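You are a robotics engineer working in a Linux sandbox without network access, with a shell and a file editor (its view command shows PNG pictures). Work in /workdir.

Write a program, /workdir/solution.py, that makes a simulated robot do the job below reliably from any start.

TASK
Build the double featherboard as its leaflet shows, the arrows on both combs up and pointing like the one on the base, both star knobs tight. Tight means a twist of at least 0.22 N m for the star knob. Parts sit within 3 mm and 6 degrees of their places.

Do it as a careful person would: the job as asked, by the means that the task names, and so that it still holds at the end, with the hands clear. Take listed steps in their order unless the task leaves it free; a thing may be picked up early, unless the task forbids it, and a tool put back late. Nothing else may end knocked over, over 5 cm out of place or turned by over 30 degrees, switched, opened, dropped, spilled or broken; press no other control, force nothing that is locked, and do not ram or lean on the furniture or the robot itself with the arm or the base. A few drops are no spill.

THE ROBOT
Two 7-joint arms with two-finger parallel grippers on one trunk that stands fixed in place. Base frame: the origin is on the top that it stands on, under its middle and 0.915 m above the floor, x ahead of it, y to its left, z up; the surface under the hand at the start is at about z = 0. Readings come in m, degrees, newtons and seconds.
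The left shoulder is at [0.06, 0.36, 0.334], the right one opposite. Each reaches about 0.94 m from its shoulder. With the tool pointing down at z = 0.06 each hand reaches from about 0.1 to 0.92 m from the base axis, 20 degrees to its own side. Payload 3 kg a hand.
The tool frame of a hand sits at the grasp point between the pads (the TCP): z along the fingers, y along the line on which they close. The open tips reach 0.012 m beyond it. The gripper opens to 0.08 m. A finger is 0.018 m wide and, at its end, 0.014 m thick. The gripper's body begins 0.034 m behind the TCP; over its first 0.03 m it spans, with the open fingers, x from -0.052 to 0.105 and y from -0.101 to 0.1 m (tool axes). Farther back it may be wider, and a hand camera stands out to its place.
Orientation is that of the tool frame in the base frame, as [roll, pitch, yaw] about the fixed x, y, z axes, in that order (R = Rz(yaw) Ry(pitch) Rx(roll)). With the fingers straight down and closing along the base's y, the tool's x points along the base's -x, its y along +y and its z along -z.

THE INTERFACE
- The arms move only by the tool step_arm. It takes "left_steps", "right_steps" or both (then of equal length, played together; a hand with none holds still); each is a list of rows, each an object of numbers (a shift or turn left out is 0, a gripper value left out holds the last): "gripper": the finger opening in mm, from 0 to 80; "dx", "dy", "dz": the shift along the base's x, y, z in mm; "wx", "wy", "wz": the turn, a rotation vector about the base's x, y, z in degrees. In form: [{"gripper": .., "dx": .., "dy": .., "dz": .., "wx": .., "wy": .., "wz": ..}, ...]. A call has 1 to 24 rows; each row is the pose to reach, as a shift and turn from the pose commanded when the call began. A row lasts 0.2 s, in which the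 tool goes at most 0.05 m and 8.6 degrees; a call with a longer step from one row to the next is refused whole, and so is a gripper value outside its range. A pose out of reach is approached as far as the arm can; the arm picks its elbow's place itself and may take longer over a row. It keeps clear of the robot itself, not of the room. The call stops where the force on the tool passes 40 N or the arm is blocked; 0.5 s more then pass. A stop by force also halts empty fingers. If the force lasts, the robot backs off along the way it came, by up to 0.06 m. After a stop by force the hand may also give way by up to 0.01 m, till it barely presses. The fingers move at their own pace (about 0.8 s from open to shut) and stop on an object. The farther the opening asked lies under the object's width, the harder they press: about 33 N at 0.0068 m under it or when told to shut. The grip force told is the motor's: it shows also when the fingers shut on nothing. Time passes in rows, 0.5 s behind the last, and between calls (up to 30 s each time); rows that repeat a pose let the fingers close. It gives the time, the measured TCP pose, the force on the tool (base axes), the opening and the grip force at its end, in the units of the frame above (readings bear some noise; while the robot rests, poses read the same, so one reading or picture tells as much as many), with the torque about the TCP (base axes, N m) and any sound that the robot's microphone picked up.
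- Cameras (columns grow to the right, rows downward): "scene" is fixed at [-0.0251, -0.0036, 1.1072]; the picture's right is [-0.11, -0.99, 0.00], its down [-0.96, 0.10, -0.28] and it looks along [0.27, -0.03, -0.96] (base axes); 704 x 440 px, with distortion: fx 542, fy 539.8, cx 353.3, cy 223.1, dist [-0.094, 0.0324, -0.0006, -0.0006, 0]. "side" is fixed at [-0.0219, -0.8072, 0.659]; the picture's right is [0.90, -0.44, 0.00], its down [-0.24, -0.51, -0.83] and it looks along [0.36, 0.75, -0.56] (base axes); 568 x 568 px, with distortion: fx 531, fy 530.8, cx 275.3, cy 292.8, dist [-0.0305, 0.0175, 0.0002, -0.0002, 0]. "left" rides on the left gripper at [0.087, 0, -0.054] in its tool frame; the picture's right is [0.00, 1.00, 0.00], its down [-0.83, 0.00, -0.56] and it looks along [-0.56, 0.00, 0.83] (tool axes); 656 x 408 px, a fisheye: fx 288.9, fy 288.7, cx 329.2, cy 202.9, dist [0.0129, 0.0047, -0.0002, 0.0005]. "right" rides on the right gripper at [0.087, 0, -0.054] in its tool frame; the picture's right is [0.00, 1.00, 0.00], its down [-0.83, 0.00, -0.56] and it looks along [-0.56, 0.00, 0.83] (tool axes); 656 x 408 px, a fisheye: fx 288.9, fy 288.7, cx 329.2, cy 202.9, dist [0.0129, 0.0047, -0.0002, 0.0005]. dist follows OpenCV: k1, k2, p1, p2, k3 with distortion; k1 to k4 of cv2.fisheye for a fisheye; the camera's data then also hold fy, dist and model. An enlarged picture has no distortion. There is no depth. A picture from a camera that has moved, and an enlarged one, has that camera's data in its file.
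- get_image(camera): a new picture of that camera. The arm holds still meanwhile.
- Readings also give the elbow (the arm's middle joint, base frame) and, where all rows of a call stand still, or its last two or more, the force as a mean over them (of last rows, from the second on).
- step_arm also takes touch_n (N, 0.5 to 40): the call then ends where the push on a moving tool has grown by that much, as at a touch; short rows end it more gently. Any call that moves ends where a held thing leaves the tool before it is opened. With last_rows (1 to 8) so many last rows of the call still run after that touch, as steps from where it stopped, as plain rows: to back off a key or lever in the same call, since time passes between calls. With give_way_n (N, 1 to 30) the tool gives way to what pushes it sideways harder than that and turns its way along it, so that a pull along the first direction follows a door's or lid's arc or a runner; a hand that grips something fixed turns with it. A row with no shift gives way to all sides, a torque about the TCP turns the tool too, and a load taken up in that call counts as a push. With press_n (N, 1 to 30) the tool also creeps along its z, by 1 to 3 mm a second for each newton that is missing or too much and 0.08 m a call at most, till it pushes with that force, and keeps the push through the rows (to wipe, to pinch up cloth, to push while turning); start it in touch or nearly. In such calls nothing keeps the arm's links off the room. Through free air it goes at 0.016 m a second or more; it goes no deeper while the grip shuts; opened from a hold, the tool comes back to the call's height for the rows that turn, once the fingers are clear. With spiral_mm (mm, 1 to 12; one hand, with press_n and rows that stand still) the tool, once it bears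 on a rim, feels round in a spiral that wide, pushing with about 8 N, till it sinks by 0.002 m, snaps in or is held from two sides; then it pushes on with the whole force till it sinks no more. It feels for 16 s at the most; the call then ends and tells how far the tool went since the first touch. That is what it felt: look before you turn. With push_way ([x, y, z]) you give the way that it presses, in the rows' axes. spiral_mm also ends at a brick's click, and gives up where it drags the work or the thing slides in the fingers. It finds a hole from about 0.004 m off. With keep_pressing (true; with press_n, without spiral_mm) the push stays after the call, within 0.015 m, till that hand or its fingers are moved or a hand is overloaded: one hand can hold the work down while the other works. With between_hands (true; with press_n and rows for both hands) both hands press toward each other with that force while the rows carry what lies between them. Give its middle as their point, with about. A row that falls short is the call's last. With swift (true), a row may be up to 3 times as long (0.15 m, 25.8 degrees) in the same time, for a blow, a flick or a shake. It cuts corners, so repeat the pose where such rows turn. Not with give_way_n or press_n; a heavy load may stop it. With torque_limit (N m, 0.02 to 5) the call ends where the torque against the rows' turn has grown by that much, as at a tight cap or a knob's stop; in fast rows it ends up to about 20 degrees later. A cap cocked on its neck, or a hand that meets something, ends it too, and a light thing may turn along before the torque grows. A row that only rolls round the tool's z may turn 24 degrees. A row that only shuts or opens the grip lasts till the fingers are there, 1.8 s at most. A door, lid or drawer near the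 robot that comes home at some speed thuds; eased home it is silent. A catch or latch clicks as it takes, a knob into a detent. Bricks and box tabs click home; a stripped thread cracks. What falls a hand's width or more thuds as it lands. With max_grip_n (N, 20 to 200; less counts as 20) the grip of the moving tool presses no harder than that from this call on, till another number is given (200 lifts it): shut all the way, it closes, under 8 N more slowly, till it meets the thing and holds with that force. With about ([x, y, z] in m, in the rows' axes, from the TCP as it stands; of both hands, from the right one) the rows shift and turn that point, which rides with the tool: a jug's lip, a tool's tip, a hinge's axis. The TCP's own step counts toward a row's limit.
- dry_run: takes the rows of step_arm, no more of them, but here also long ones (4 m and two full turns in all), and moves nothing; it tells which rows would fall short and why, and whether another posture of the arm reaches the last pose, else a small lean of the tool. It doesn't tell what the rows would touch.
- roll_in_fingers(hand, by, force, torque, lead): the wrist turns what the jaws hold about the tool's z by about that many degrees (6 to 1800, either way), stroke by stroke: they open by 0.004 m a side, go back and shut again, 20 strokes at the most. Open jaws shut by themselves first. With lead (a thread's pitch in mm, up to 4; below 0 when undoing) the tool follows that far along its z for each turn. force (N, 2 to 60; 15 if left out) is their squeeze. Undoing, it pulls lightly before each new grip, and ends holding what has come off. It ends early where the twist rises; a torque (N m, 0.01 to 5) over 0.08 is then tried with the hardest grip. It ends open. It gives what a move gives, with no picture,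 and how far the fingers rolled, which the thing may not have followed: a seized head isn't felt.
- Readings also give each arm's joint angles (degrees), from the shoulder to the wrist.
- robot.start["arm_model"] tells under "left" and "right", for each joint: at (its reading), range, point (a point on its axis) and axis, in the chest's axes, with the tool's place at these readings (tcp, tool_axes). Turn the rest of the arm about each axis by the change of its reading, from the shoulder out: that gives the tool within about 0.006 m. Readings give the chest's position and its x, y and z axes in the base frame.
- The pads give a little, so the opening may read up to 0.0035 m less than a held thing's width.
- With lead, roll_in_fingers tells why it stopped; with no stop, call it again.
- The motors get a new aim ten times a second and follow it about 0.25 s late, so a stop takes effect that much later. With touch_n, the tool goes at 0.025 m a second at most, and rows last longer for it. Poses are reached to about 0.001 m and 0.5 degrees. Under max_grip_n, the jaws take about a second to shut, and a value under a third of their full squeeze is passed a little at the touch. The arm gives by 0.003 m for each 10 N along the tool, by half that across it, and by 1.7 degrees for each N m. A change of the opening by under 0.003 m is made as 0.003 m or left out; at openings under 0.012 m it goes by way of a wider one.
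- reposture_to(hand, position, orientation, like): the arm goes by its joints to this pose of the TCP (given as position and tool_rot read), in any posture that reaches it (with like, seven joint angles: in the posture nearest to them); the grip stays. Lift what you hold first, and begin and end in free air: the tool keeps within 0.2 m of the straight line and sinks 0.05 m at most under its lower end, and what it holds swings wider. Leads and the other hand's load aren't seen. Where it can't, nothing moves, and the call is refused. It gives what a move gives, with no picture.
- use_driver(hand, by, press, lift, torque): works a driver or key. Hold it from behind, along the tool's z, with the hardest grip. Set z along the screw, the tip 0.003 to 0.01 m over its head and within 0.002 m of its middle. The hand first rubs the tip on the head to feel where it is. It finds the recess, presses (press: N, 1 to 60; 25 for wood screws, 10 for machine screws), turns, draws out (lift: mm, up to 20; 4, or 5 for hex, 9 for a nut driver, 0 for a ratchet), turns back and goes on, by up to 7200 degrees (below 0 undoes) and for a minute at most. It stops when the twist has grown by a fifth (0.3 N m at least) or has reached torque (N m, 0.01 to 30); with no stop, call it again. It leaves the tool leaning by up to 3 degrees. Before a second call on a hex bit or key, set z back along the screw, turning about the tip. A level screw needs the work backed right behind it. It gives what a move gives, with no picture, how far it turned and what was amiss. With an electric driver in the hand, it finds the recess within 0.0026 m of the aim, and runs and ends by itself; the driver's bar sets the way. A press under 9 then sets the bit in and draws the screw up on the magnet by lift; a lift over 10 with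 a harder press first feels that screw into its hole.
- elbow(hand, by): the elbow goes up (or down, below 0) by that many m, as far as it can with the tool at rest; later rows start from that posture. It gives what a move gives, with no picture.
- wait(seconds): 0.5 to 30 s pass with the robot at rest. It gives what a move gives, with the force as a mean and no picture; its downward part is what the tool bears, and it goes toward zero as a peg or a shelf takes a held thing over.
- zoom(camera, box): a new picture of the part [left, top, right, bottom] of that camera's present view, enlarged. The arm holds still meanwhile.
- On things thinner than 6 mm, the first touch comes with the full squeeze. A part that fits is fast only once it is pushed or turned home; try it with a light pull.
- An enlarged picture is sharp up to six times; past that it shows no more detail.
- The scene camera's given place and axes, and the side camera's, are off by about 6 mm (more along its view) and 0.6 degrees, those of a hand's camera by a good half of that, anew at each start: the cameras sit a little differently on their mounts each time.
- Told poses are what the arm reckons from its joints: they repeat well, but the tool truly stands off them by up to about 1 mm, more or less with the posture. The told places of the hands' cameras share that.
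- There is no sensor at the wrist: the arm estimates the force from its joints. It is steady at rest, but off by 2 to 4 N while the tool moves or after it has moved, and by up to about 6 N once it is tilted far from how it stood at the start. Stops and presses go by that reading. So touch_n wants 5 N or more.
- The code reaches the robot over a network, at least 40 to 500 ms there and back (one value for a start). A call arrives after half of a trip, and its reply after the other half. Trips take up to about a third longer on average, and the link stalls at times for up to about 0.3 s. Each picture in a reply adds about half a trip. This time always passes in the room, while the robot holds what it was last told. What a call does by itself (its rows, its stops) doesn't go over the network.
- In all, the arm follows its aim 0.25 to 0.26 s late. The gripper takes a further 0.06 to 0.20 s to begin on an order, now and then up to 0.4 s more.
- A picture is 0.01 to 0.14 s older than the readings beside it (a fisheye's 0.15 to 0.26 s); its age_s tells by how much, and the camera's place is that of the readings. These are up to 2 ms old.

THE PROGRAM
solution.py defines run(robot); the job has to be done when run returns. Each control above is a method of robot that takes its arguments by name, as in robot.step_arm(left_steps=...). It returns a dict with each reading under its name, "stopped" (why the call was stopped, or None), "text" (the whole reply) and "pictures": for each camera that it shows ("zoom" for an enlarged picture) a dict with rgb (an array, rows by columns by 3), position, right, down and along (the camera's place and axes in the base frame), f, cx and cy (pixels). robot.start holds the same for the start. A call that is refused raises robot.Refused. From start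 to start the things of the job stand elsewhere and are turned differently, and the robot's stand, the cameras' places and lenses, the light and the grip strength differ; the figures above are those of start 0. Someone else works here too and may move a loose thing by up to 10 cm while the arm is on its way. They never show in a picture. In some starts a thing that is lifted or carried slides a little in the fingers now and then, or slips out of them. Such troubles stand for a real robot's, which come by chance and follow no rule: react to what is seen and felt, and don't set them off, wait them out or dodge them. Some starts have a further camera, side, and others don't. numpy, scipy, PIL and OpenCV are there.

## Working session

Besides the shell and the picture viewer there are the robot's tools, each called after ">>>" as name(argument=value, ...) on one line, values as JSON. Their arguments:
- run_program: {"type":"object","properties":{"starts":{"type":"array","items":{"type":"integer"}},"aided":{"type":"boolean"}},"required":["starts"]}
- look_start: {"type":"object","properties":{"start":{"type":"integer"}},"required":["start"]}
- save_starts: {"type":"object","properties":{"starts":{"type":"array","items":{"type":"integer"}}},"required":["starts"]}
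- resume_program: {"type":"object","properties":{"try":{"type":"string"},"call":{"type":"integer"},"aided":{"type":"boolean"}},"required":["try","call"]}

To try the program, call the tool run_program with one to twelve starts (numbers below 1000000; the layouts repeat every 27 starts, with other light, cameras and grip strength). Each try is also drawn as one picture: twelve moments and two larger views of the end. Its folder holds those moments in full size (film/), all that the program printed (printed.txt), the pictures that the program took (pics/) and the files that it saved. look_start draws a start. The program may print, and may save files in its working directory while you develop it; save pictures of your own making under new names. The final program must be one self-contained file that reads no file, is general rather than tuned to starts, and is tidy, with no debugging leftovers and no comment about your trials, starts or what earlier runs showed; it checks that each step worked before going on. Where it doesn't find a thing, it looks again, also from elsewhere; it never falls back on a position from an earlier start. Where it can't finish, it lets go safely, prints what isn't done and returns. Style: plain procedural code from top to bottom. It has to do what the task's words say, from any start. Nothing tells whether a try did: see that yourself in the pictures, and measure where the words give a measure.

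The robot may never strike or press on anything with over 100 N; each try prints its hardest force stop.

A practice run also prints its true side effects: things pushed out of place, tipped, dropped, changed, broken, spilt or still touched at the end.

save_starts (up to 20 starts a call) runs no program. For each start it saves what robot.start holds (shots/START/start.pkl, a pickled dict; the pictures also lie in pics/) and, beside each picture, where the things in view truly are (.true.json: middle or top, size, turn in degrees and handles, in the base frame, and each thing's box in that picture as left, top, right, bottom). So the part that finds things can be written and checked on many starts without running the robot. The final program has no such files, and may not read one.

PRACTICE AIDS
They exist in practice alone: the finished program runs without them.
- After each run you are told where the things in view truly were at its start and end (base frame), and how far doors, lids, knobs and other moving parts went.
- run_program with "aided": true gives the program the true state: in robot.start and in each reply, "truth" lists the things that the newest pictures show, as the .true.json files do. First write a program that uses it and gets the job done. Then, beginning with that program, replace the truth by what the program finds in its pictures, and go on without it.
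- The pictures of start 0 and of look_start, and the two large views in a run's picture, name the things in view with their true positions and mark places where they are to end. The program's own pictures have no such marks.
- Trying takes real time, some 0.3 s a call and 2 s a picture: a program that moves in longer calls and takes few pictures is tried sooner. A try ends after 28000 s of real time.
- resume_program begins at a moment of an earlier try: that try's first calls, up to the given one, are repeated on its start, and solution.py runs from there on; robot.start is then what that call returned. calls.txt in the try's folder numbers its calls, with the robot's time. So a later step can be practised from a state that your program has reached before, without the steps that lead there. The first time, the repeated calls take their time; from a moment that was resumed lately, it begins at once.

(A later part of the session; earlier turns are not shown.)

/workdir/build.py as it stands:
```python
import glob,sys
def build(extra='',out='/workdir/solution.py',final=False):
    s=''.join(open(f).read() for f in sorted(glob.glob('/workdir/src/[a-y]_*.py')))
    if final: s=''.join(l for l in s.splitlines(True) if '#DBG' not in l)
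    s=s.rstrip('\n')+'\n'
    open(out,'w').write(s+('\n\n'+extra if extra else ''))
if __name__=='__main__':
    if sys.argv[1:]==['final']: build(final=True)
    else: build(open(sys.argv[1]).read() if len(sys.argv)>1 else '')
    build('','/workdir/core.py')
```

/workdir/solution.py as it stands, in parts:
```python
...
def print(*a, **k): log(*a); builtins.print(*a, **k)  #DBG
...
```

```bash
cd /workdir; cat src/d_see.py src/g_find.py
```

```text
# ---------------------------------------------------------------- pictures

def camera_pose(picture):
    """Where the camera truly is: the told place, mended by what is known of its mount."""
    u, _, vt = np.linalg.svd(np.array([picture["right"], picture["down"], picture["along"]], float).T)
    return pose(picture["position"], u @ vt) @ now.mount[picture["camera"]]


def through_lens(picture, points):
    """Pixels of points given in the camera's frame."""
    x, y, z = np.moveaxis(points, -1, 0)
    if picture.get("model") == "fisheye":
        k, r = picture["dist"], np.hypot(x, y) + 1e-12
        t = np.arctan2(r, z)
        scale = t * (1 + k[0] * t ** 2 + k[1] * t ** 4 + k[2] * t ** 6 + k[3] * t ** 8) / r
        a, b = x * scale, y * scale
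    else:
        a, b = x / np.maximum(z, 1e-6), y / np.maximum(z, 1e-6)
        if "dist" in picture:
            k1, k2, p1, p2, k3 = picture["dist"]
            r2 = np.minimum(a * a + b * b, 2.0)
            scale = 1 + k1 * r2 + k2 * r2 ** 2 + k3 * r2 ** 3
            a, b = (a * scale + 2 * p1 * a * b + p2 * (r2 + 2 * a * a),
                    b * scale + 2 * p2 * a * b + p1 * (r2 + 2 * b * b))
    return np.stack([picture["f"] * a + picture["cx"], picture.get("fy", picture["f"]) * b + picture["cy"]], -1)


def pixels(picture, points):
    return through_lens(picture, apply(inverse(camera_pose(picture)), points))


def sample(image, uv):
    uv = uv.astype(np.float32)
    return cv2.remap(image, uv[..., 0], uv[..., 1], cv2.INTER_LINEAR, borderMode=cv2.BORDER_REPLICATE)


def in_picture(picture, uv, border=3):
    height, width = picture["rgb"].shape[:2]
    inside = ((uv > border) & (uv < np.array([width, height]) - border - 1)).all(-1)
    if picture.get("model") == "fisheye":
        inside &= np.hypot(uv[..., 0] - picture["cx"], uv[..., 1] - picture["cy"]) < 1.08 * picture["f"]
    return inside


def make_view(picture, centre, reach, grain, level=False):
    """What lies within reach of centre, redrawn as by a plain camera with pixels of that grain (m) there.

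    That camera is aimed at centre; for a level view it looks straight down, so that the scale is the same all over.
    """
    C = camera_pose(picture)
    z = -UP if level else unit(centre - C[:3, 3])
    x = unit(np.cross(-np.eye(3)[0] if level else C[:3, 1], z))
    aim = np.array([x, np.cross(z, x), z]).T
    target, half = (centre - C[:3, 3]) @ aim / grain, int(reach / grain)
    across = np.arange(-half, half + 1.0)
    rays = np.stack(np.broadcast_arrays(across[None], across[:, None], 0.0), -1) + target
    uv = through_lens(picture, rays @ aim.T @ C[:3, :3])
    stretch = np.linalg.norm(uv[half, half + 1] - uv[half, half])
    image = cv2.GaussianBlur(picture["rgb"].astype(np.float32), (0, 0), max(0.6, 0.8 * stretch))
    image, valid = sample(image, uv), in_picture(picture, uv)
    dx, dy = (cv2.Sobel(image, -1, *d, scale=1 / 8) for d in ((1, 0), (0, 1)))
    energy = (dx * dx + dy * dy).sum(-1)
    noise = np.sqrt(np.percentile(energy[valid], 40)) + 0.05 if valid.any() else 1.0
    field = np.stack([(dx * dx - dy * dy).sum(-1), 2 * (dx * dy).sum(-1)], -1) / (energy + (4 * noise) ** 2)[..., None]
    field = (field * valid[..., None]).astype(np.float32)
    return Record(picture=picture, T=pose(C[:3, 3], aim), f=target[2], origin=half - target[:2], half=half,
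                  grain=grain, image=image, valid=valid, free=valid.copy(), noise=noise,
                  soft=cv2.GaussianBlur(field, (0, 0), 0.8))


def view_pixels(view, points):
    inside = apply(inverse(view.T), points)
    return view.f * inside[..., :2] / inside[..., 2:] + view.origin


def view_rays(view, uv):
    return np.concatenate([uv - view.origin, np.full_like(uv[..., :1], view.f)], -1) @ view.T[:3, :3].T


def on_plane(view, uv, point, normal=UP):
    """Where the rays of these pixels meet the plane through that point."""
    rays = view_rays(view, np.asarray(uv, float))
    return view.T[:3, 3] + rays * ((point - view.T[:3, 3]) @ normal) / (rays @ normal)[..., None]


# ---------------------------------------------------------------- fitting shapes to pictures

def behind_blocks(points, eye, blocks, grow):
    """Which points have a block between themselves and the eye."""
    if not len(blocks):
        return np.zeros(len(points), bool)
    T, half = (np.array(column) for column in zip(*blocks))
    start, half = (points - T[:, None, :3, 3]) @ T[:, :3, :3], half[:, None] + grow
    way = (eye - points) @ T[:, :3, :3] + 1e-12
    near, far = (-half - start) / way, (half - start) / way
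    enter, leave = np.minimum(near, far).max(-1), np.maximum(near, far).min(-1)
    return ((enter < leave) & (leave > 0) & (enter < 1)).any(0)


def behind_shape(points, eye, kind, T, grow):
    """Which points are hidden by a part at pose T."""
    form = SHAPES[kind]
    points, eye = apply(inverse(T), points), apply(inverse(T), eye)
    hidden = behind_blocks(points, eye, form.slabs, grow)
    way = eye - points + 1e-12
    for y, radius, lobes, z0, z1 in form.rounds:
        ends = np.sort((np.array([z0 - grow, z1 + grow]) - points[:, 2:]) / way[:, 2:], 1)
        nearest = -((points[:, :2] - [0, y]) * way[:, :2]).sum(1) / (way[:, :2] ** 2).sum(1)
        span = (radius + lobes) / np.linalg.norm(way[:, :2], axis=1)
        enter = np.maximum(np.maximum(ends[:, 0], 0), nearest - span)
        leave = np.minimum(ends[:, 1], nearest + span)
        on_way = points[:, None, :2] - [0, y] + np.linspace(enter, leave, 9).T[..., None] * way[:, None, :2]
        rim = radius + grow + lobes * np.cos(6 * np.arctan2(on_way[..., 1], on_way[..., 0]))
        hidden |= (enter < leave) & (np.linalg.norm(on_way, axis=-1) < rim).any(1)
    return hidden


def in_view(view, uv):
    at = np.clip(uv.round().astype(int), 0, 2 * view.half)
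    return (np.abs(uv - view.half) < view.half - 3).all(1) & view.valid[at[:, 1], at[:, 0]]


def uncovered(view, points, kind, T, others):
    """Which of these points on a part are hidden neither by the hands nor by other parts."""
    eye = view.T[:3, 3]
    clear = ~behind_blocks(points, eye, in_the_way(view.picture["hiders"], eye, T, kind), 0.0)
    for thing in others:
        if in_the_way(blocks_of([thing]), eye, T, kind):
            clear &= ~behind_shape(points, eye, thing.kind, thing.T, -0.0002)
    return clear


def visible_edges(view, kind, T, others=()):
    """The edge points of a part that this view shows: places, pixels, normals in the picture, the share not hidden."""
    edges, eye = SHAPES[kind].edges, view.T[:3, 3]
    towards = apply(inverse(T), eye) - edges[:, :3]
    front_1, front_2 = (towards * edges[:, 6:9]).sum(1) > 0, (towards * edges[:, 9:12]).sum(1) > 0
    rows = np.flatnonzero((front_1 != front_2) | (front_1 & (edges[:, 12] > 0)))
    points = apply(T, edges[rows, :3])
    uv = view_pixels(view, points)
    along = view_pixels(view, points + 1e-4 * edges[rows, 3:6] @ T[:3, :3].T) - uv
    shown = in_view(view, uv) & (np.linalg.norm(along, axis=1) > 0.3e-4 / view.grain)
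    shown = np.flatnonzero(shown & ~behind_shape(points, eye, kind, T, -0.0004))
    shown = shown[np.unique(uv[shown].round().astype(int) // 3 @ [1, 9999], return_index=True)[1]]
    for part in riders(kind, T):
        shown = shown[~behind_shape(points[shown], eye, part.kind, part.T, 0.0005)]
    whole, shown = len(shown), shown[uncovered(view, points[shown], kind, T, others)]
    return points[shown], uv[shown], unit(along[shown][:, ::-1] * [1, -1]), len(shown) / max(whole, 1)


def in_the_way(blocks, eye, T, kind):
    """Those of the blocks that may stand between the eye and a part."""
    middle = middle_of(kind, T)
    return blocks if behind_blocks(middle[None], eye, blocks, SHAPES[kind].radius)[0] else []


def doubled(normals):
    return np.c_[normals[:, 0] ** 2 - normals[:, 1] ** 2, 2 * normals[:, 0] * normals[:, 1]]


def edge_offsets(view, kind, T, search, others=()):
    """For each visible edge point: its place, the way across it, how far off the picture's edge is, a weight."""
    points, uv, normals, share = visible_edges(view, kind, T, others)
    if len(points) < 6:
        return np.zeros((0, 3)), np.zeros((0, 3)), np.zeros(0), np.zeros(0), 0.0
    steps = np.arange(-search - 2, search + 2.1, 0.5)
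    lines = uv[:, None] + steps[None, :, None] * normals[:, None]
    beside = (normals[:, ::-1] * [1, -1])[:, None]
    strips = [sample(view.image, lines + k * beside) for k in (-1.5, 0, 1.5)]
    profile = sum(strips) / 3
    across = np.linalg.norm(profile[:, 2:] - profile[:, :-2], axis=-1)
    lengthwise = np.linalg.norm(strips[2] - strips[0], axis=-1)[:, 1:-1] / 3
    steps = steps[1:-1]
    peak = (across[:, 1:-1] >= across[:, :-2]) & (across[:, 1:-1] > across[:, 2:])
    clutter = 9 * lengthwise ** 2 + (3 * view.noise) ** 2 + (0.012 * profile[:, 1:-1, 1]) ** 2
    quality = across ** 2 / (across ** 2 + clutter)
    merit = (quality * across ** 0.3 * np.exp(-(steps / search) ** 2))[:, 1:-1] * peak
    i, k = np.arange(len(points)), merit.argmax(1) + 1
    before, top, after = across[i, k - 1], across[i, k], across[i, k + 1]
    offset = steps[k] + 0.25 * np.clip((after - before) / np.maximum(2 * top - before - after, 1e-6), -1, 1)
    depth = (points - view.T[:3, 3]) @ view.T[:3, 2]
    way = np.c_[normals, -((uv - view.origin) * normals).sum(1) / view.f] @ view.T[:3, :3].T
    return points, way, offset * depth / view.f, quality[i, k] * peak.any(1), share


def support(view, kind, T, others=()):
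    """How well the picture bears out a part's edges, from 0 to 1, going by the direction in which it does so least."""
    points, ways, offsets, weights, share = edge_offsets(view, kind, T, 2.0, others)
    if len(offsets) < 20:
        return 0.0
    compass, borne = view.T[:3, :2] @ circle(1, 12).T, weights * np.exp(-(offsets / (1.3 * view.grain)) ** 2)
    directions = unit(ways @ compass) ** 2
    least = (borne @ directions / directions.sum(0)).min()
    if kind == "spacer":
        # Any corner in the picture bears out half of its boxy outline, so each half has to do its share.
        halves = (points - points.mean(0)) @ compass > 0
        least = min(least, 1.4 * (borne @ halves / halves.sum(0)).min())
    return least * min(1.0, share / 0.35, len(offsets) / (70 if kind in LARGE else 20))


def refine(view, kind, start, slack, frame=np.eye(3), searches=(8, 5, 4, 3, 2, 2), others=()):
    """Moves a part's pose till its edges lie on the picture's edges, which it seeks so many pixels wide.

    slack says how far it may stray from the start: three shifts (mm), three turns (degrees), in the frame's axes.
    """
    T, stiffness = start, np.diag(np.r_[np.array(slack[:3]) / 1000, np.radians(slack[3:])] ** -2.0)
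    for search in searches:
        middle = middle_of(kind, T)
        strayed = np.r_[(middle - middle_of(kind, start)) @ frame,
                        Rotation.from_matrix(T[:3, :3] @ start[:3, :3].T).as_rotvec() @ frame]
        points, way, offsets, weights, _ = edge_offsets(view, kind, T, search, others)
        weights = weights / (1 + (offsets / (0.35 * search * view.grain)) ** 2) ** 2 / (2 * view.grain) ** 2
        J = np.c_[way @ frame, np.cross(points - middle, way) @ frame]
        pull = J.T @ (weights * offsets) - stiffness @ strayed
        step = np.linalg.solve(stiffness + J.T @ (J * weights[:, None]), pull)
        T = pose(middle) @ nudge(np.r_[frame @ step[:3], frame @ step[3:]]) @ pose(-middle) @ T
    return T


def middle_of(kind, T):
    return apply(T, SHAPES[kind].middle)


def slide_match(view, kind, T, within, others=(), normal=UP, landmarks=()):
    """Slides a part's outline over the view, together with those of the landmarks that are fitted on it.

    Returns the best match and the pose, moved in a plane, that gives it.
    """
    _, uv, normals, share = visible_edges(view, kind, T, others)
    if len(uv) < 15 or share < 0.2:
        return 0.0, T
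    for part in landmarks:
        _, more_uv, more_normals, _ = visible_edges(view, part.kind, T @ part.T, others)
        uv, normals = np.vstack([uv, more_uv]), np.vstack([normals, more_normals])
    span = int(within / view.grain)
    at = uv.round().astype(int)
    low = at.min(0)
    stencil = np.zeros((*(at.max(0) - low + 1)[::-1], 2), np.float32)
    np.add.at(stencil, (at[:, 1] - low[1], at[:, 0] - low[0]), doubled(normals) / len(uv))
    corner = np.maximum(low - span, 0)
    region = view.soft[corner[1]:low[1] + stencil.shape[0] + span, corner[0]:low[0] + stencil.shape[1] + span]
    _, best, _, where = cv2.minMaxLoc(cv2.matchTemplate(region, stencil, cv2.TM_CCORR))
    middle = middle_of(kind, T)
    found = on_plane(view, view_pixels(view, middle) + corner + where - low, middle, normal)
    return best * min(1.0, share / 0.5), shifted(T, found - middle)


# ---------------------------------------------------------------- finding things

LARGE, SMALL, RINGS = ("comb", "base"), ("washer", "knob", "spacer"), ("washer", "spacer")
COUNT = {"base": 1, "comb": 2, "spacer": 2, "washer": 2, "knob": 2}

# How well a picture has to bear out a part's edges for the part to be taken as seen, and to leave no doubt.
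FAIR = {"base": 0.2, "comb": 0.4, "spacer": 0.33, "washer": 0.4, "knob": 0.27}
SURE = 0.55


def add_thing(kind, T, merit):
    now.things.append(Record(kind=kind, T=T, merit=merit))
    return now.things[-1]


def forget(thing):
    now.things = [kept for kept in now.things if kept is not thing]


def doubts(kind, T):
    """How often a part that was taken to lie there could not be picked up."""
    return sum(apart(middle_of(kind, T), spot) < 0.012 for spot in now.misses)


def lying(kind):
    """The things of a kind that lie on the bench, the surest first."""
    things = [thing for thing in now.things if thing.kind == kind]
    return sorted(things, key=lambda thing: doubts(kind, thing.T) - thing.merit - 0.3 * thing.T[2, 2])


def missing(kind):
    parts = [*now.things, *now.fitted.values(), *filter(None, now.held.values())]
    return COUNT[kind] - sum(part.kind == kind for part in parts)


def find_board(pictures):
    """The kit board's pose: the rectangle of its size that covers most blue and least wood."""
    grain = 0.004
    xs, ys = np.arange(-0.1, 0.8, grain), np.arange(-0.8, 0.8, grain)
    grid = np.stack(np.broadcast_arrays(xs[:, None], ys[None], BOARD_TOP), -1)
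    votes = np.zeros(grid.shape[:2], np.float32)
    for picture in pictures:
        uv = pixels(picture, grid)
        colour = sample(cv2.GaussianBlur(picture["rgb"].astype(np.float32), (0, 0), 1), uv) + 4
        shown = in_picture(picture, uv) & (colour.sum(-1) > 70)
        if shown.sum() > 500:
            blueness = np.log(colour[..., 2] / colour[..., 0])
            wood, bluest = np.percentile(blueness[shown], [35, 97])
            blueness = (blueness - wood) / max(bluest - wood, 0.4)
            votes += shown * (1.0 * (blueness > 0.65) - 0.3 * (blueness < 0.2))
    options = []
    for yaw in range(-20, 21, 2):
< truncated lines 301-315 >
...ck([is_blue] * 3), noise=1.0))
    now.board = refine(rim, "board", now.board, [20, 20, 0.1, 0.05, 0.05, 2], searches=(16, 12, 8, 6, 4, 3, 2))
    return colour


def lying_ways(kind):
    """The ways in which a part may lie, as axes: the common ones, and all with those propped on an edge.

    The table gives the tilt, the step in which it is turned round, and the spin about its own axis.
    """
    common, propped = {
        "base": ([(0, 4, 0)], []),
        "comb": ([(0, 4, 0), (180, 4, 0)], [(tilt, 4, 0) for tilt in (-90, -20, 20, 90, 160, 200)]),
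        "spacer": ([(0, 360, 0), (90, 15, 0)], [(30, 30, 0), (60, 30, 0)]),
        "washer": ([(0, 360, 0)], [(25, 45, 0)]),
        "knob": ([(tilt, 360, spin) for tilt in (0, 180) for spin in (0, 15, 30, 45)]
                 + [(47, 15, 0), (52, 15, 30), (90, 15, 30)],
                 [(tilt, 30, spin) for tilt in (25, 70, 115, 155) for spin in (0, 30)])}[kind]
    return [[turn(UP, yaw) @ turn([0, 1, 0], tilt) @ turn(UP, spin)
             for tilt, step, spin in ways for yaw in range(0, 360, step)] for ways in (common, common + propped)]


WAYS = {kind: lying_ways(kind) for kind in LARGE + SMALL}


def lay(kind, axes, spot=(0, 0, 0)):
    """The pose of a part that lies with these axes over a spot, its lowest point at the height of that."""
    form = SHAPES[kind]
    middle = axes @ form.middle
    return pose(spot - np.r_[middle[:2], (form.edges[:, :3] @ axes[2]).min()], axes)


def surfaces(spot, way, reach, things):
    """What is met on coming down that way through a spot or within reach of it, as frames with z off the surface."""
    points = spot + np.c_[np.vstack([[0, 0], circle(reach, 8)]), np.zeros(9)]
    heights, frames = np.full(len(points), -9.0), [None] * len(points)
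    for T, half in bearers(things):
        k = np.abs(T[2, :3]).argmax()
        normal = T[:3, k] * np.sign(T[2, k])
        face = T[:3, 3] + half[k] * normal
        hits = points + ((face - points) @ normal)[:, None] * way / (way @ normal)
        for i in np.flatnonzero((distance_to_blocks(hits, [(T, half)]) < 0.001) & (hits[:, 2] > heights)):
            heights[i], frames[i] = hits[i, 2], pose(hits[0], swing(UP, normal))
    return list({round(frame[2, 3], 3): frame for frame in frames if frame is not None}.values())


def silhouette(view, kind, T, grow):
    """The pixels that a part covers, with a margin of that many metres."""
    points, mask = SHAPES[kind].edges[:, :3], np.zeros(view.valid.shape, np.uint8)
    uv = np.clip(view_pixels(view, apply(T, points)), -9999, 9999).round().astype(np.int32)
    studs = [np.hypot(points[:, 0], points[:, 1] - y) < 0.005 for y in (-STUD_Y, STUD_Y)]
    for piece in [points[:, 2] < PLATE + 0.001, *studs] if kind == "base" else [slice(None)]:
        outline = cv2.convexHull(uv[piece])
        cv2.fillConvexPoly(mask, outline, 1)
        cv2.polylines(mask, [outline], True, int(grow > 0), max(1, int(2 * abs(grow) / view.grain)))
    return mask > 0


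def blank_out(view, things):
    """Takes these things, the room and the robot out of what is searched in a view."""
    across = np.linspace(0, 2 * view.half, 80)
    points = on_plane(view, np.stack(np.meshgrid(across, across), -1).reshape(-1, 2), BOARD_TOP * UP)
    columns = [block(SHOULDER[hand] * [1, 1, 0.5], [0.13, 0.13, 0.36]) for hand in HANDS]
    hidden = behind_blocks(points, view.T[:3, 3], room_blocks() + columns + view.picture["hiders"], 0.002)
    view.free &= ~cv2.resize(hidden.reshape(80, 80).astype(np.uint8), view.valid.shape).astype(bool)
    for thing in things:
        view.free &= ~silhouette(view, thing.kind, thing.T, 0.003)
    view.soft = view.soft * view.free[..., None]


def shows_arrow(view, T, others):
    """Whether the base's white arrow stands out from its plate just where it should, as far as it is in sight."""
    rim, inward = apply(T, BASE_ARROW[:, :3]), 0.0014 * np.cross(UP, BASE_ARROW[:, 3:6]) @ T[:3, :3].T
    shown = in_view(view, view_pixels(view, rim)) & uncovered(view, rim, "base", T, others + riders("base", T))
    inside, outside = sample(view.image, view_pixels(view, np.array([rim + inward, rim - inward])))[:, shown, 0]
    return shown.sum() > 8 and np.mean(inside > 1.3 * outside) > 0.6


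def has_its_colour(view, kind, T, others):
    """The base has its arrow. Beside the board, a washer is yellow, a knob dark grey, a spacer light with shades."""
    if kind == "base":
        return shows_arrow(view, T, others)
    inside = silhouette(view, kind, T, -0.002) & view.valid
    if kind == "comb" or not inside.any():
        return inside.any()
    red, green, blue = np.log((view.image[inside] + 4) / now.board_colour[view.picture["camera"]]).T
    is_yellow, is_green = np.median(red - blue) > 0.9, np.median(green - (red + blue) / 2) > 0.06
    dark, middling, light = np.percentile(green, [3, 50, 97])
    return {"washer": is_yellow, "knob": not is_yellow and not is_green and middling < 0.15,
            "spacer": not is_yellow and light > 0.15 and light - dark > 0.22}[kind]


def is_at_rest(kind, T, others):
    """Whether a part at that pose touches what is under it, without reaching into it."""
    points = apply(T, SHAPES[kind].edges[::3, :3])
    return kind in LARGE or abs(distance_to_blocks(points, bearers(others)).min()) < 0.0045


def busy_spots(view):
    """Pixels round which edges run in all directions, as on a small thing; the busiest first."""
    width, strength = 0.01 / view.grain, np.linalg.norm(view.soft, axis=-1)
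    busy = (cv2.GaussianBlur(strength ** 2, (0, 0), width)
            - np.linalg.norm(cv2.GaussianBlur(view.soft * strength[..., None], (0, 0), width), axis=-1))
    rows, columns = np.nonzero((busy == ndimage.maximum_filter(busy, int(3 * width))) & (busy > 0.02) & view.free)
    return np.c_[columns, rows][np.argsort(-busy[rows, columns])]


def spots_on_combs(view):
    """Pixels all over the combs, whose feathers keep a small thing on top from standing out."""
    grid = list(itertools.product((0, 0.028), np.linspace(-0.06, 0.06, 5), [COMB]))
    uv = view_pixels(view, np.reshape([apply(thing.T, grid) for thing in known() if thing.kind == "comb"], (-1, 3)))
    return uv[in_view(view, uv)].astype(int)


def best_fit(view, kind, guesses, within, slack, others, count, by_colour, unmoved=()):
    """Slides the guesses over the view; fits the best few and the unmoved ones. Returns the best support and pose."""
    matches = best_first(slide_match(view, kind, T, within, others) for T in guesses)
    matches = list(itertools.islice((T for _, T in matches if is_at_rest(kind, T, others)), count)) or guesses[:1]
    fits = [refine(view, kind, T, slack, others=others) for T in [*matches, *unmoved]]
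    likely = [is_at_rest(kind, T, others) and (not by_colour or has_its_colour(view, kind, T, others)) for T in fits]
    return best_of((support(view, kind, T, others) * is_likely, T) for T, is_likely in zip(fits, likely))


def identify(view, kind, uv, within, others, ways, earlier=()):
    """The best support and pose for a small part near that pixel that lies in one of these ways, or as earlier."""
    spot, guesses = on_plane(view, uv, 0.02 * UP), list(earlier)
    for ground, axes in itertools.product(surfaces(spot, unit(view.T[:3, 3] - spot), 0.018, others), ways):
        T = ground @ lay(kind, axes)
        guesses.append(shifted(T, on_plane(view, uv, middle_of(kind, T), ground[:3, 2]) - middle_of(kind, T)))
    return best_fit(view, kind, guesses, within, [8, 8, 1.5, 6, 6, 12], others, 4, by_colour=not earlier)


def is_taken(spot):
    """Whether a small part that is known, or a stud, fills that spot."""
    studs = [apply(base.T, [0, y, 0]) for base in lying("base") for y in (-STUD_Y, STUD_Y)]
    return (any(apart(spot[:2], stud[:2]) < 0.012 for stud in studs)
            or any(apart(spot, middle_of(thing.kind, thing.T)) < 0.012 for thing in known() if thing.kind in SMALL))


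def find_small(view, centre, reach, thorough, on_top=False):
    """Notes the small parts in a view that are not yet known: those beside the large parts, or also on top of them."""
    blank_out(view, [thing for thing in known() if thing.kind in SMALL or not on_top])
    kinds = [kind for kind in SMALL if not on_top or missing(kind) > 0]
    for uv in [*busy_spots(view), *(spots_on_combs(view) if on_top else ())]:
        if np.abs(on_plane(view, uv, centre) - centre)[:2].max() > reach or not view.free[uv[1], uv[0]]:
            continue
        near = view.image[max(uv[1] - 40, 0):uv[1] + 40, max(uv[0] - 40, 0):uv[0] + 40, 1]
        has_dark = np.percentile(near, 8) < now.board_colour[view.picture["camera"]][1]
        fits = [(*identify(view, kind, uv, 0.025, known(), WAYS[kind][thorough]), kind)
                for kind in kinds if kind != "knob" or has_dark]
        merit, T, kind = max(fits, key=lambda fit: fit[0] - FAIR[fit[2]], default=(0, None, "knob"))
        if T is not None and merit > FAIR[kind] + 0.12 * min(doubts(kind, T), 2) and not is_taken(middle_of(kind, T)):
            share_in_sight = visible_edges(view, kind, T, known())[3]
            blank_out(view, [add_thing(kind, T, merit * share_in_sight)])
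    for kind in kinds:
        while missing(kind) < 0:
            forget(lying(kind)[-1])


def fit_large(view, kind, T, others, within=0.015):
    """The best support and pose for a comb or the base that lies about as at T."""
    heights, yaws, slack = (0, -0.008, 0.008), (0, -3, 3), [8, 8, 8, 10, 10, 5]
    if kind == "base":
        T = pose(np.r_[T[:2, 3], BOARD_TOP], upright(T[:3, :3]))
        heights, yaws, slack = (0,), (0, -1.5, 1.5, -3, 3, -5, 5), [8, 8, 0.7, 0.2, 0.2, 5]
    for within in (within, 0.006):
        start = middle_of(kind, T)
        spins = [pose(start) @ pose(axes=turn(UP, yaw)) @ pose(-start) @ T for yaw in yaws]
        guesses = [shifted(spun, dz * UP) for spun in spins for dz in heights]
        merit, T = best_fit(view, kind, guesses, within, slack, others, 2, by_colour=True, unmoved=[T])
        if apart(middle_of(kind, T), start) < 0.0015:
            break
    return merit, T


def confirm_large(camera, kind, T):
    """Notes a comb or the base if an enlarged picture shows it about at T. Tells whether it does."""
    merit, T = fit_large(view_of(camera, middle_of(kind, T), 0.125), kind, T, known())
    if merit > FAIR[kind]:
        add_thing(kind, T, merit)
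    return merit > FAIR[kind]


def find_large(overview, kind, guesses, within):
    """Notes the combs or the base, as far as they are missing, by sliding these guesses over a view."""
    top_comb = [part for part in now.fitted.values() if kind == "base" and part.kind == "comb"][-1:]
    for _ in range(missing(kind) + 2):
        if missing(kind) <= 0:
            break
        blank_out(overview, known())
        match, T = best_of(slide_match(overview, kind, T, within, landmarks=top_comb) for T in guesses)
        if match < 0.22:
            break
        if not confirm_large(overview.picture["camera"], kind, T):
            blank_out(overview, [Record(kind=kind, T=T)])


def find_comb_on_base(hand, B):
    """Notes a comb that has come down on the base, which stands about at B. It may lean on it at any angle."""
    view = view_of(hand, apply(B, [0, 0, 0.03]), 0.15)
    overview = make_view(view.picture, apply(B, [0, 0, 0.03]), 0.24, 0.0015, level=True)
    base = Record(kind="base", T=B)
    for thing in [base] + riders("base", B):
        for uv in visible_edges(overview, thing.kind, thing.T, riders("base", B) * (thing is base))[1]:
            cv2.circle(overview.soft, uv.round().astype(int).tolist(), 1, 0, -1)
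    matches = []
    for tilt, z in itertools.product(range(0, 360, 18), (0.003, 0.025)):
        guesses = [B @ lay("comb", turn(UP, yaw + half) @ turn([0, 1, 0], tilt), (0, 0, z))
                   for yaw in range(-12, 13, 4) for half in (0, 180)]
        matches.append(best_of(slide_match(overview, "comb", T, 0.09) for T in guesses))
    others = [thing for thing in known() if thing.kind != "base" and thing.T[2, 3] < 0.03]
    fits = [fit_large(view, "comb", T, others) for _, T in best_first(matches)[:6]]
    taken = [middle_of("comb", thing.T) for thing in known() + riders("base", B) if thing.kind == "comb"]
    fresh = [fit for fit in fits if all(apart(middle_of("comb", fit[1]), spot) > 0.012 for spot in taken)]
    merit, T = best_of([(0, None)] + fresh)
    dbg('comb on base', [(round(m, 2), (1000 * middle_of('comb', F)).round().astype(int).tolist(), round(angle(F[:3, 2], UP))) for m, F in fits])  #DBG
    if merit > FAIR["comb"]:
        add_thing("comb", T, merit)


def scan(hand, centre, reach, thorough=False):
    """Looks afresh at what lies within reach of centre, from where the hand's camera is."""
    overview = make_view(photo(hand), centre, reach + 0.1, reach / 110, level=True)
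    if hand not in now.board_colour:
        now.board_colour[hand] = measure_board(overview)
    earlier = [one for one in now.things if np.abs(middle_of(one.kind, one.T) - centre)[:2].max() < reach - 0.02]
    for thing in earlier:
        forget(thing)
    for thing in earlier:
        if thing.kind in LARGE:
            confirm_large(hand, thing.kind, thing.T)
    for kind, z in (("comb", BOARD_TOP + 0.004), ("base", BOARD_TOP)):
        find_large(overview, kind, [lay(kind, axes, (*centre[:2], z)) for axes in WAYS[kind][thorough]], reach)
    for dx, dy in rectangle(-0.5, 0.5, -0.5, 0.5) * reach:
        tile = centre + [dx, dy, 0]
        picture = close_up(hand, tile, reach / 2 + 0.035)
        find_small(make_view(picture, tile, reach / 2 + 0.04, 0.0005, level=True), tile, reach / 2 + 0.005, thorough)
    dbg('scan', hand, centre, [(t.kind, (1000 * middle_of(t.kind, t.T)).round().astype(int).tolist(), round(angle(t.T[:3, 2], UP)), round(float(t.merit), 2)) for t in now.things])  #DBG


def overlook(hands, target, distance, yaw=0, slant=0):
    """Brings the camera of one of these hands to that distance above the target. Returns the hand."""
    sight = turn([0, 1, 0], -19) @ UP
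    options, blocks = [], obstacles()
    for extra in (0, 35, -35, 70, -70, 110, -110, 180):
        for hand, lean in itertools.product(hands, (0, 14, -14)):
            axes = tool_axes(yaw + extra, slant + lean - 19)
            T = pose(target - axes @ (now.seat[hand][:3, 3] + distance * sight), axes)
            has_room = tool_clearance([T], hand_balls(WIDEST), blocks)[0] > 0.03
            found = has_room and best_posture(hand, [T], blocks, joints(hand))
            if found:
                options.append((found[0] + 6 * abs(lean) + abs(extra), hand, found[1]))
        if options and min(option[0] for option in options) < 150 + abs(extra):
            break
    if not options:
        raise Trouble(f"no camera can be brought above {target.round(2)}")
    _, hand, posture = cheapest_first(options)[0]
    park(other(hand), np.linspace(joints(hand), posture, 12))
    follow_way(hand, posture)
    set_grip(hand, WIDEST)
    return hand
```

```bash
cd /workdir; cp -r src src_v8; python3 build.py final; wc -l solution.py; grep -n -i -E "dbg|debug|trial|start [0-9]|pickle|open\(|import |todo|draw\(|log\(" solution.py; python3 - <<'EOF'
import ast,re,builtins,collections
src=open('/workdir/solution.py').read()
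tree=ast.parse(src)
print('longest',max(map(len,src.splitlines())), 'triple blanks',len(re.findall(r'\n\n\n\n',src)))
# names defined at top level but never used
defs=[]
for n in tree.body:
    if isinstance(n,(ast.FunctionDef,ast.ClassDef)): defs.append(n.name)
    elif isinstance(n,ast.Assign):
        for t in n.targets:
            defs+= [x.id for x in ast.walk(t) if isinstance(x,ast.Name)]
    elif isinstance(n,(ast.Import,ast.ImportFrom)): defs+=[a.asname or a.name for a in n.names]
loads=collections.Counter(x.id for x in ast.walk(tree) if isinstance(x,ast.Name) and isinstance(x.ctx,ast.Load))
print('unused top',[d for d in defs if not loads[d]], 'dups',[d for d,c in collections.Counter(defs).items() if c>1])
# per function: unused locals and undefined names
for f in tree.body:
    if isinstance(f,ast.FunctionDef):
        st={x.id for x in ast.walk(f) if isinstance(x,ast.Name) and isinstance(x.ctx,ast.Store)}
        args={a.arg for x in ast.walk(f) if isinstance(x,ast.arguments) for a in x.args+x.kwonlyargs+[y for y in (x.vararg,x.kwarg) if y]}
        inner={x.name for x in ast.walk(f) if isinstance(x,(ast.FunctionDef,ast.ExceptHandler)) and x.name}
        ld={x.id for x in ast.walk(f) if isinstance(x,ast.Name) and isinstance(x.ctx,ast.Load)}
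        un=(st|args)-ld-{'_'}; ud=ld-st-args-inner-set(defs)-set(dir(builtins))
        if un or ud: print(f.name,'unused',un,'undefined',ud)
# blank lines before top-level defs
L=src.splitlines()
for i,l in enumerate(L):
    if l.startswith(('def ','class ')) and not (L[i-1]=='' and (L[i-2]=='' or L[i-2].startswith('#'))) and not L[i-1].startswith('#'): print('blank',i+1,l)
    if l.startswith('# -----') and not (L[i-1]=='' and L[i-2]==''): print('blank',i+1,l)
EOF
grep -n "#" solution.py | cut -c1-150
```

```text
2354 solution.py
2:import itertools
3:from types import SimpleNamespace as Record
5:import cv2
6:import numpy as np
7:from scipy import ndimage
8:from scipy.spatial.transform import Rotation
1060:            blueness = np.log(colour[..., 2] / colour[..., 0])
1078:    red, _, blue = np.moveaxis(np.log((overview.image + 4) / colour), -1, 0)
1165:    red, green, blue = np.log((view.image[inside] + 4) / now.board_colour[view.picture["camera"]]).T
longest 120 triple blanks 0
unused top ['run'] dups []
blank 533 # ---------------------------------------------------------------- the parts
blank 954 # ---------------------------------------------------------------- taking pictures
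blank 1014 # ---------------------------------------------------------------- finding things
13:# What the program knows at the moment: the robot, its last reply and the things it has seen.
50:# ---------------------------------------------------------------- geometry
133:# ---------------------------------------------------------------- the arms
145:# Balls that cover the links: frame, x, y, z, radius. The first six stay near the shoulder.
323:# ---------------------------------------------------------------- moving
533:# ---------------------------------------------------------------- the parts
534:# A shape is a table of edge points: place, direction, the normals of the two faces that meet
535:# there, and whether the edge is sharp (a smooth one shows only on the outline). Sizes in mm.
594:# In m: where the studs stand and end, and how thick the parts are.
657:# ---------------------------------------------------------------- pictures
742:# ---------------------------------------------------------------- fitting shapes to pictures
851:        # Any corner in the picture bears out half of its boxy outline, so each half has to do its share.
904:# ---------------------------------------------------------------- the bench
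954:# ---------------------------------------------------------------- taking pictures
1014:# ---------------------------------------------------------------- finding things
1019:# How well a picture has to bear out a part's edges for the part to be taken as seen, and to leave no doubt.
1341:# ---------------------------------------------------------------- planning
1342:# A grip says how a hand holds a part: its kind, its pose T in the tool frame, and the width between the fingers.
1346:# The places on the base, in the leaflet's order. The upper comb leans its weight a little back onto the spacers.
1366:# Where the fingers may close on a part: point, direction, width, how far the TCP may stand back from the point, a cost.
1403:    # Leaning fingers that stand on the ground reach a flat part only with their low corner.
1665:# ---------------------------------------------------------------- handling parts
1851:# ---------------------------------------------------------------- fitting parts on the base
2033:    # A tightly folded arm does not hold the tool steady while it rolls.
2142:# ---------------------------------------------------------------- the job
2345:        # Tightening the second knob may have eased the first.
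```

```bash
cd /workdir; for f in c_shapes f_look g_find; do python3 - <<EOF
p='/workdir/src/$f.py'; s=open(p).read(); open(p,'w').write('\n\n'+s.lstrip('\n'))
EOF
done; python3 build.py final; python3 - <<'EOF'
import re
src=open('/workdir/solution.py').read(); L=src.splitlines()
print(len(L),len(re.findall(r'\n\n\n\n',src)),[i+1 for i,l in enumerate(L) if l.startswith('# -----') and not (L[i-1]=='' and L[i-2]=='')])
EOF
cd /tmp && python3 -c "
import importlib.util,time
t=time.time(); s=importlib.util.spec_from_file_location('s','/workdir/solution.py'); m=importlib.util.module_from_spec(s); s.loader.exec_module(m); print('import ok',round(time.time()-t,1))"; md5sum /workdir/solution.py
```

```text
2357 0 []
import ok 1.4
d6e12d23f82d65888f531138f4eb93a6  /workdir/solution.py
```

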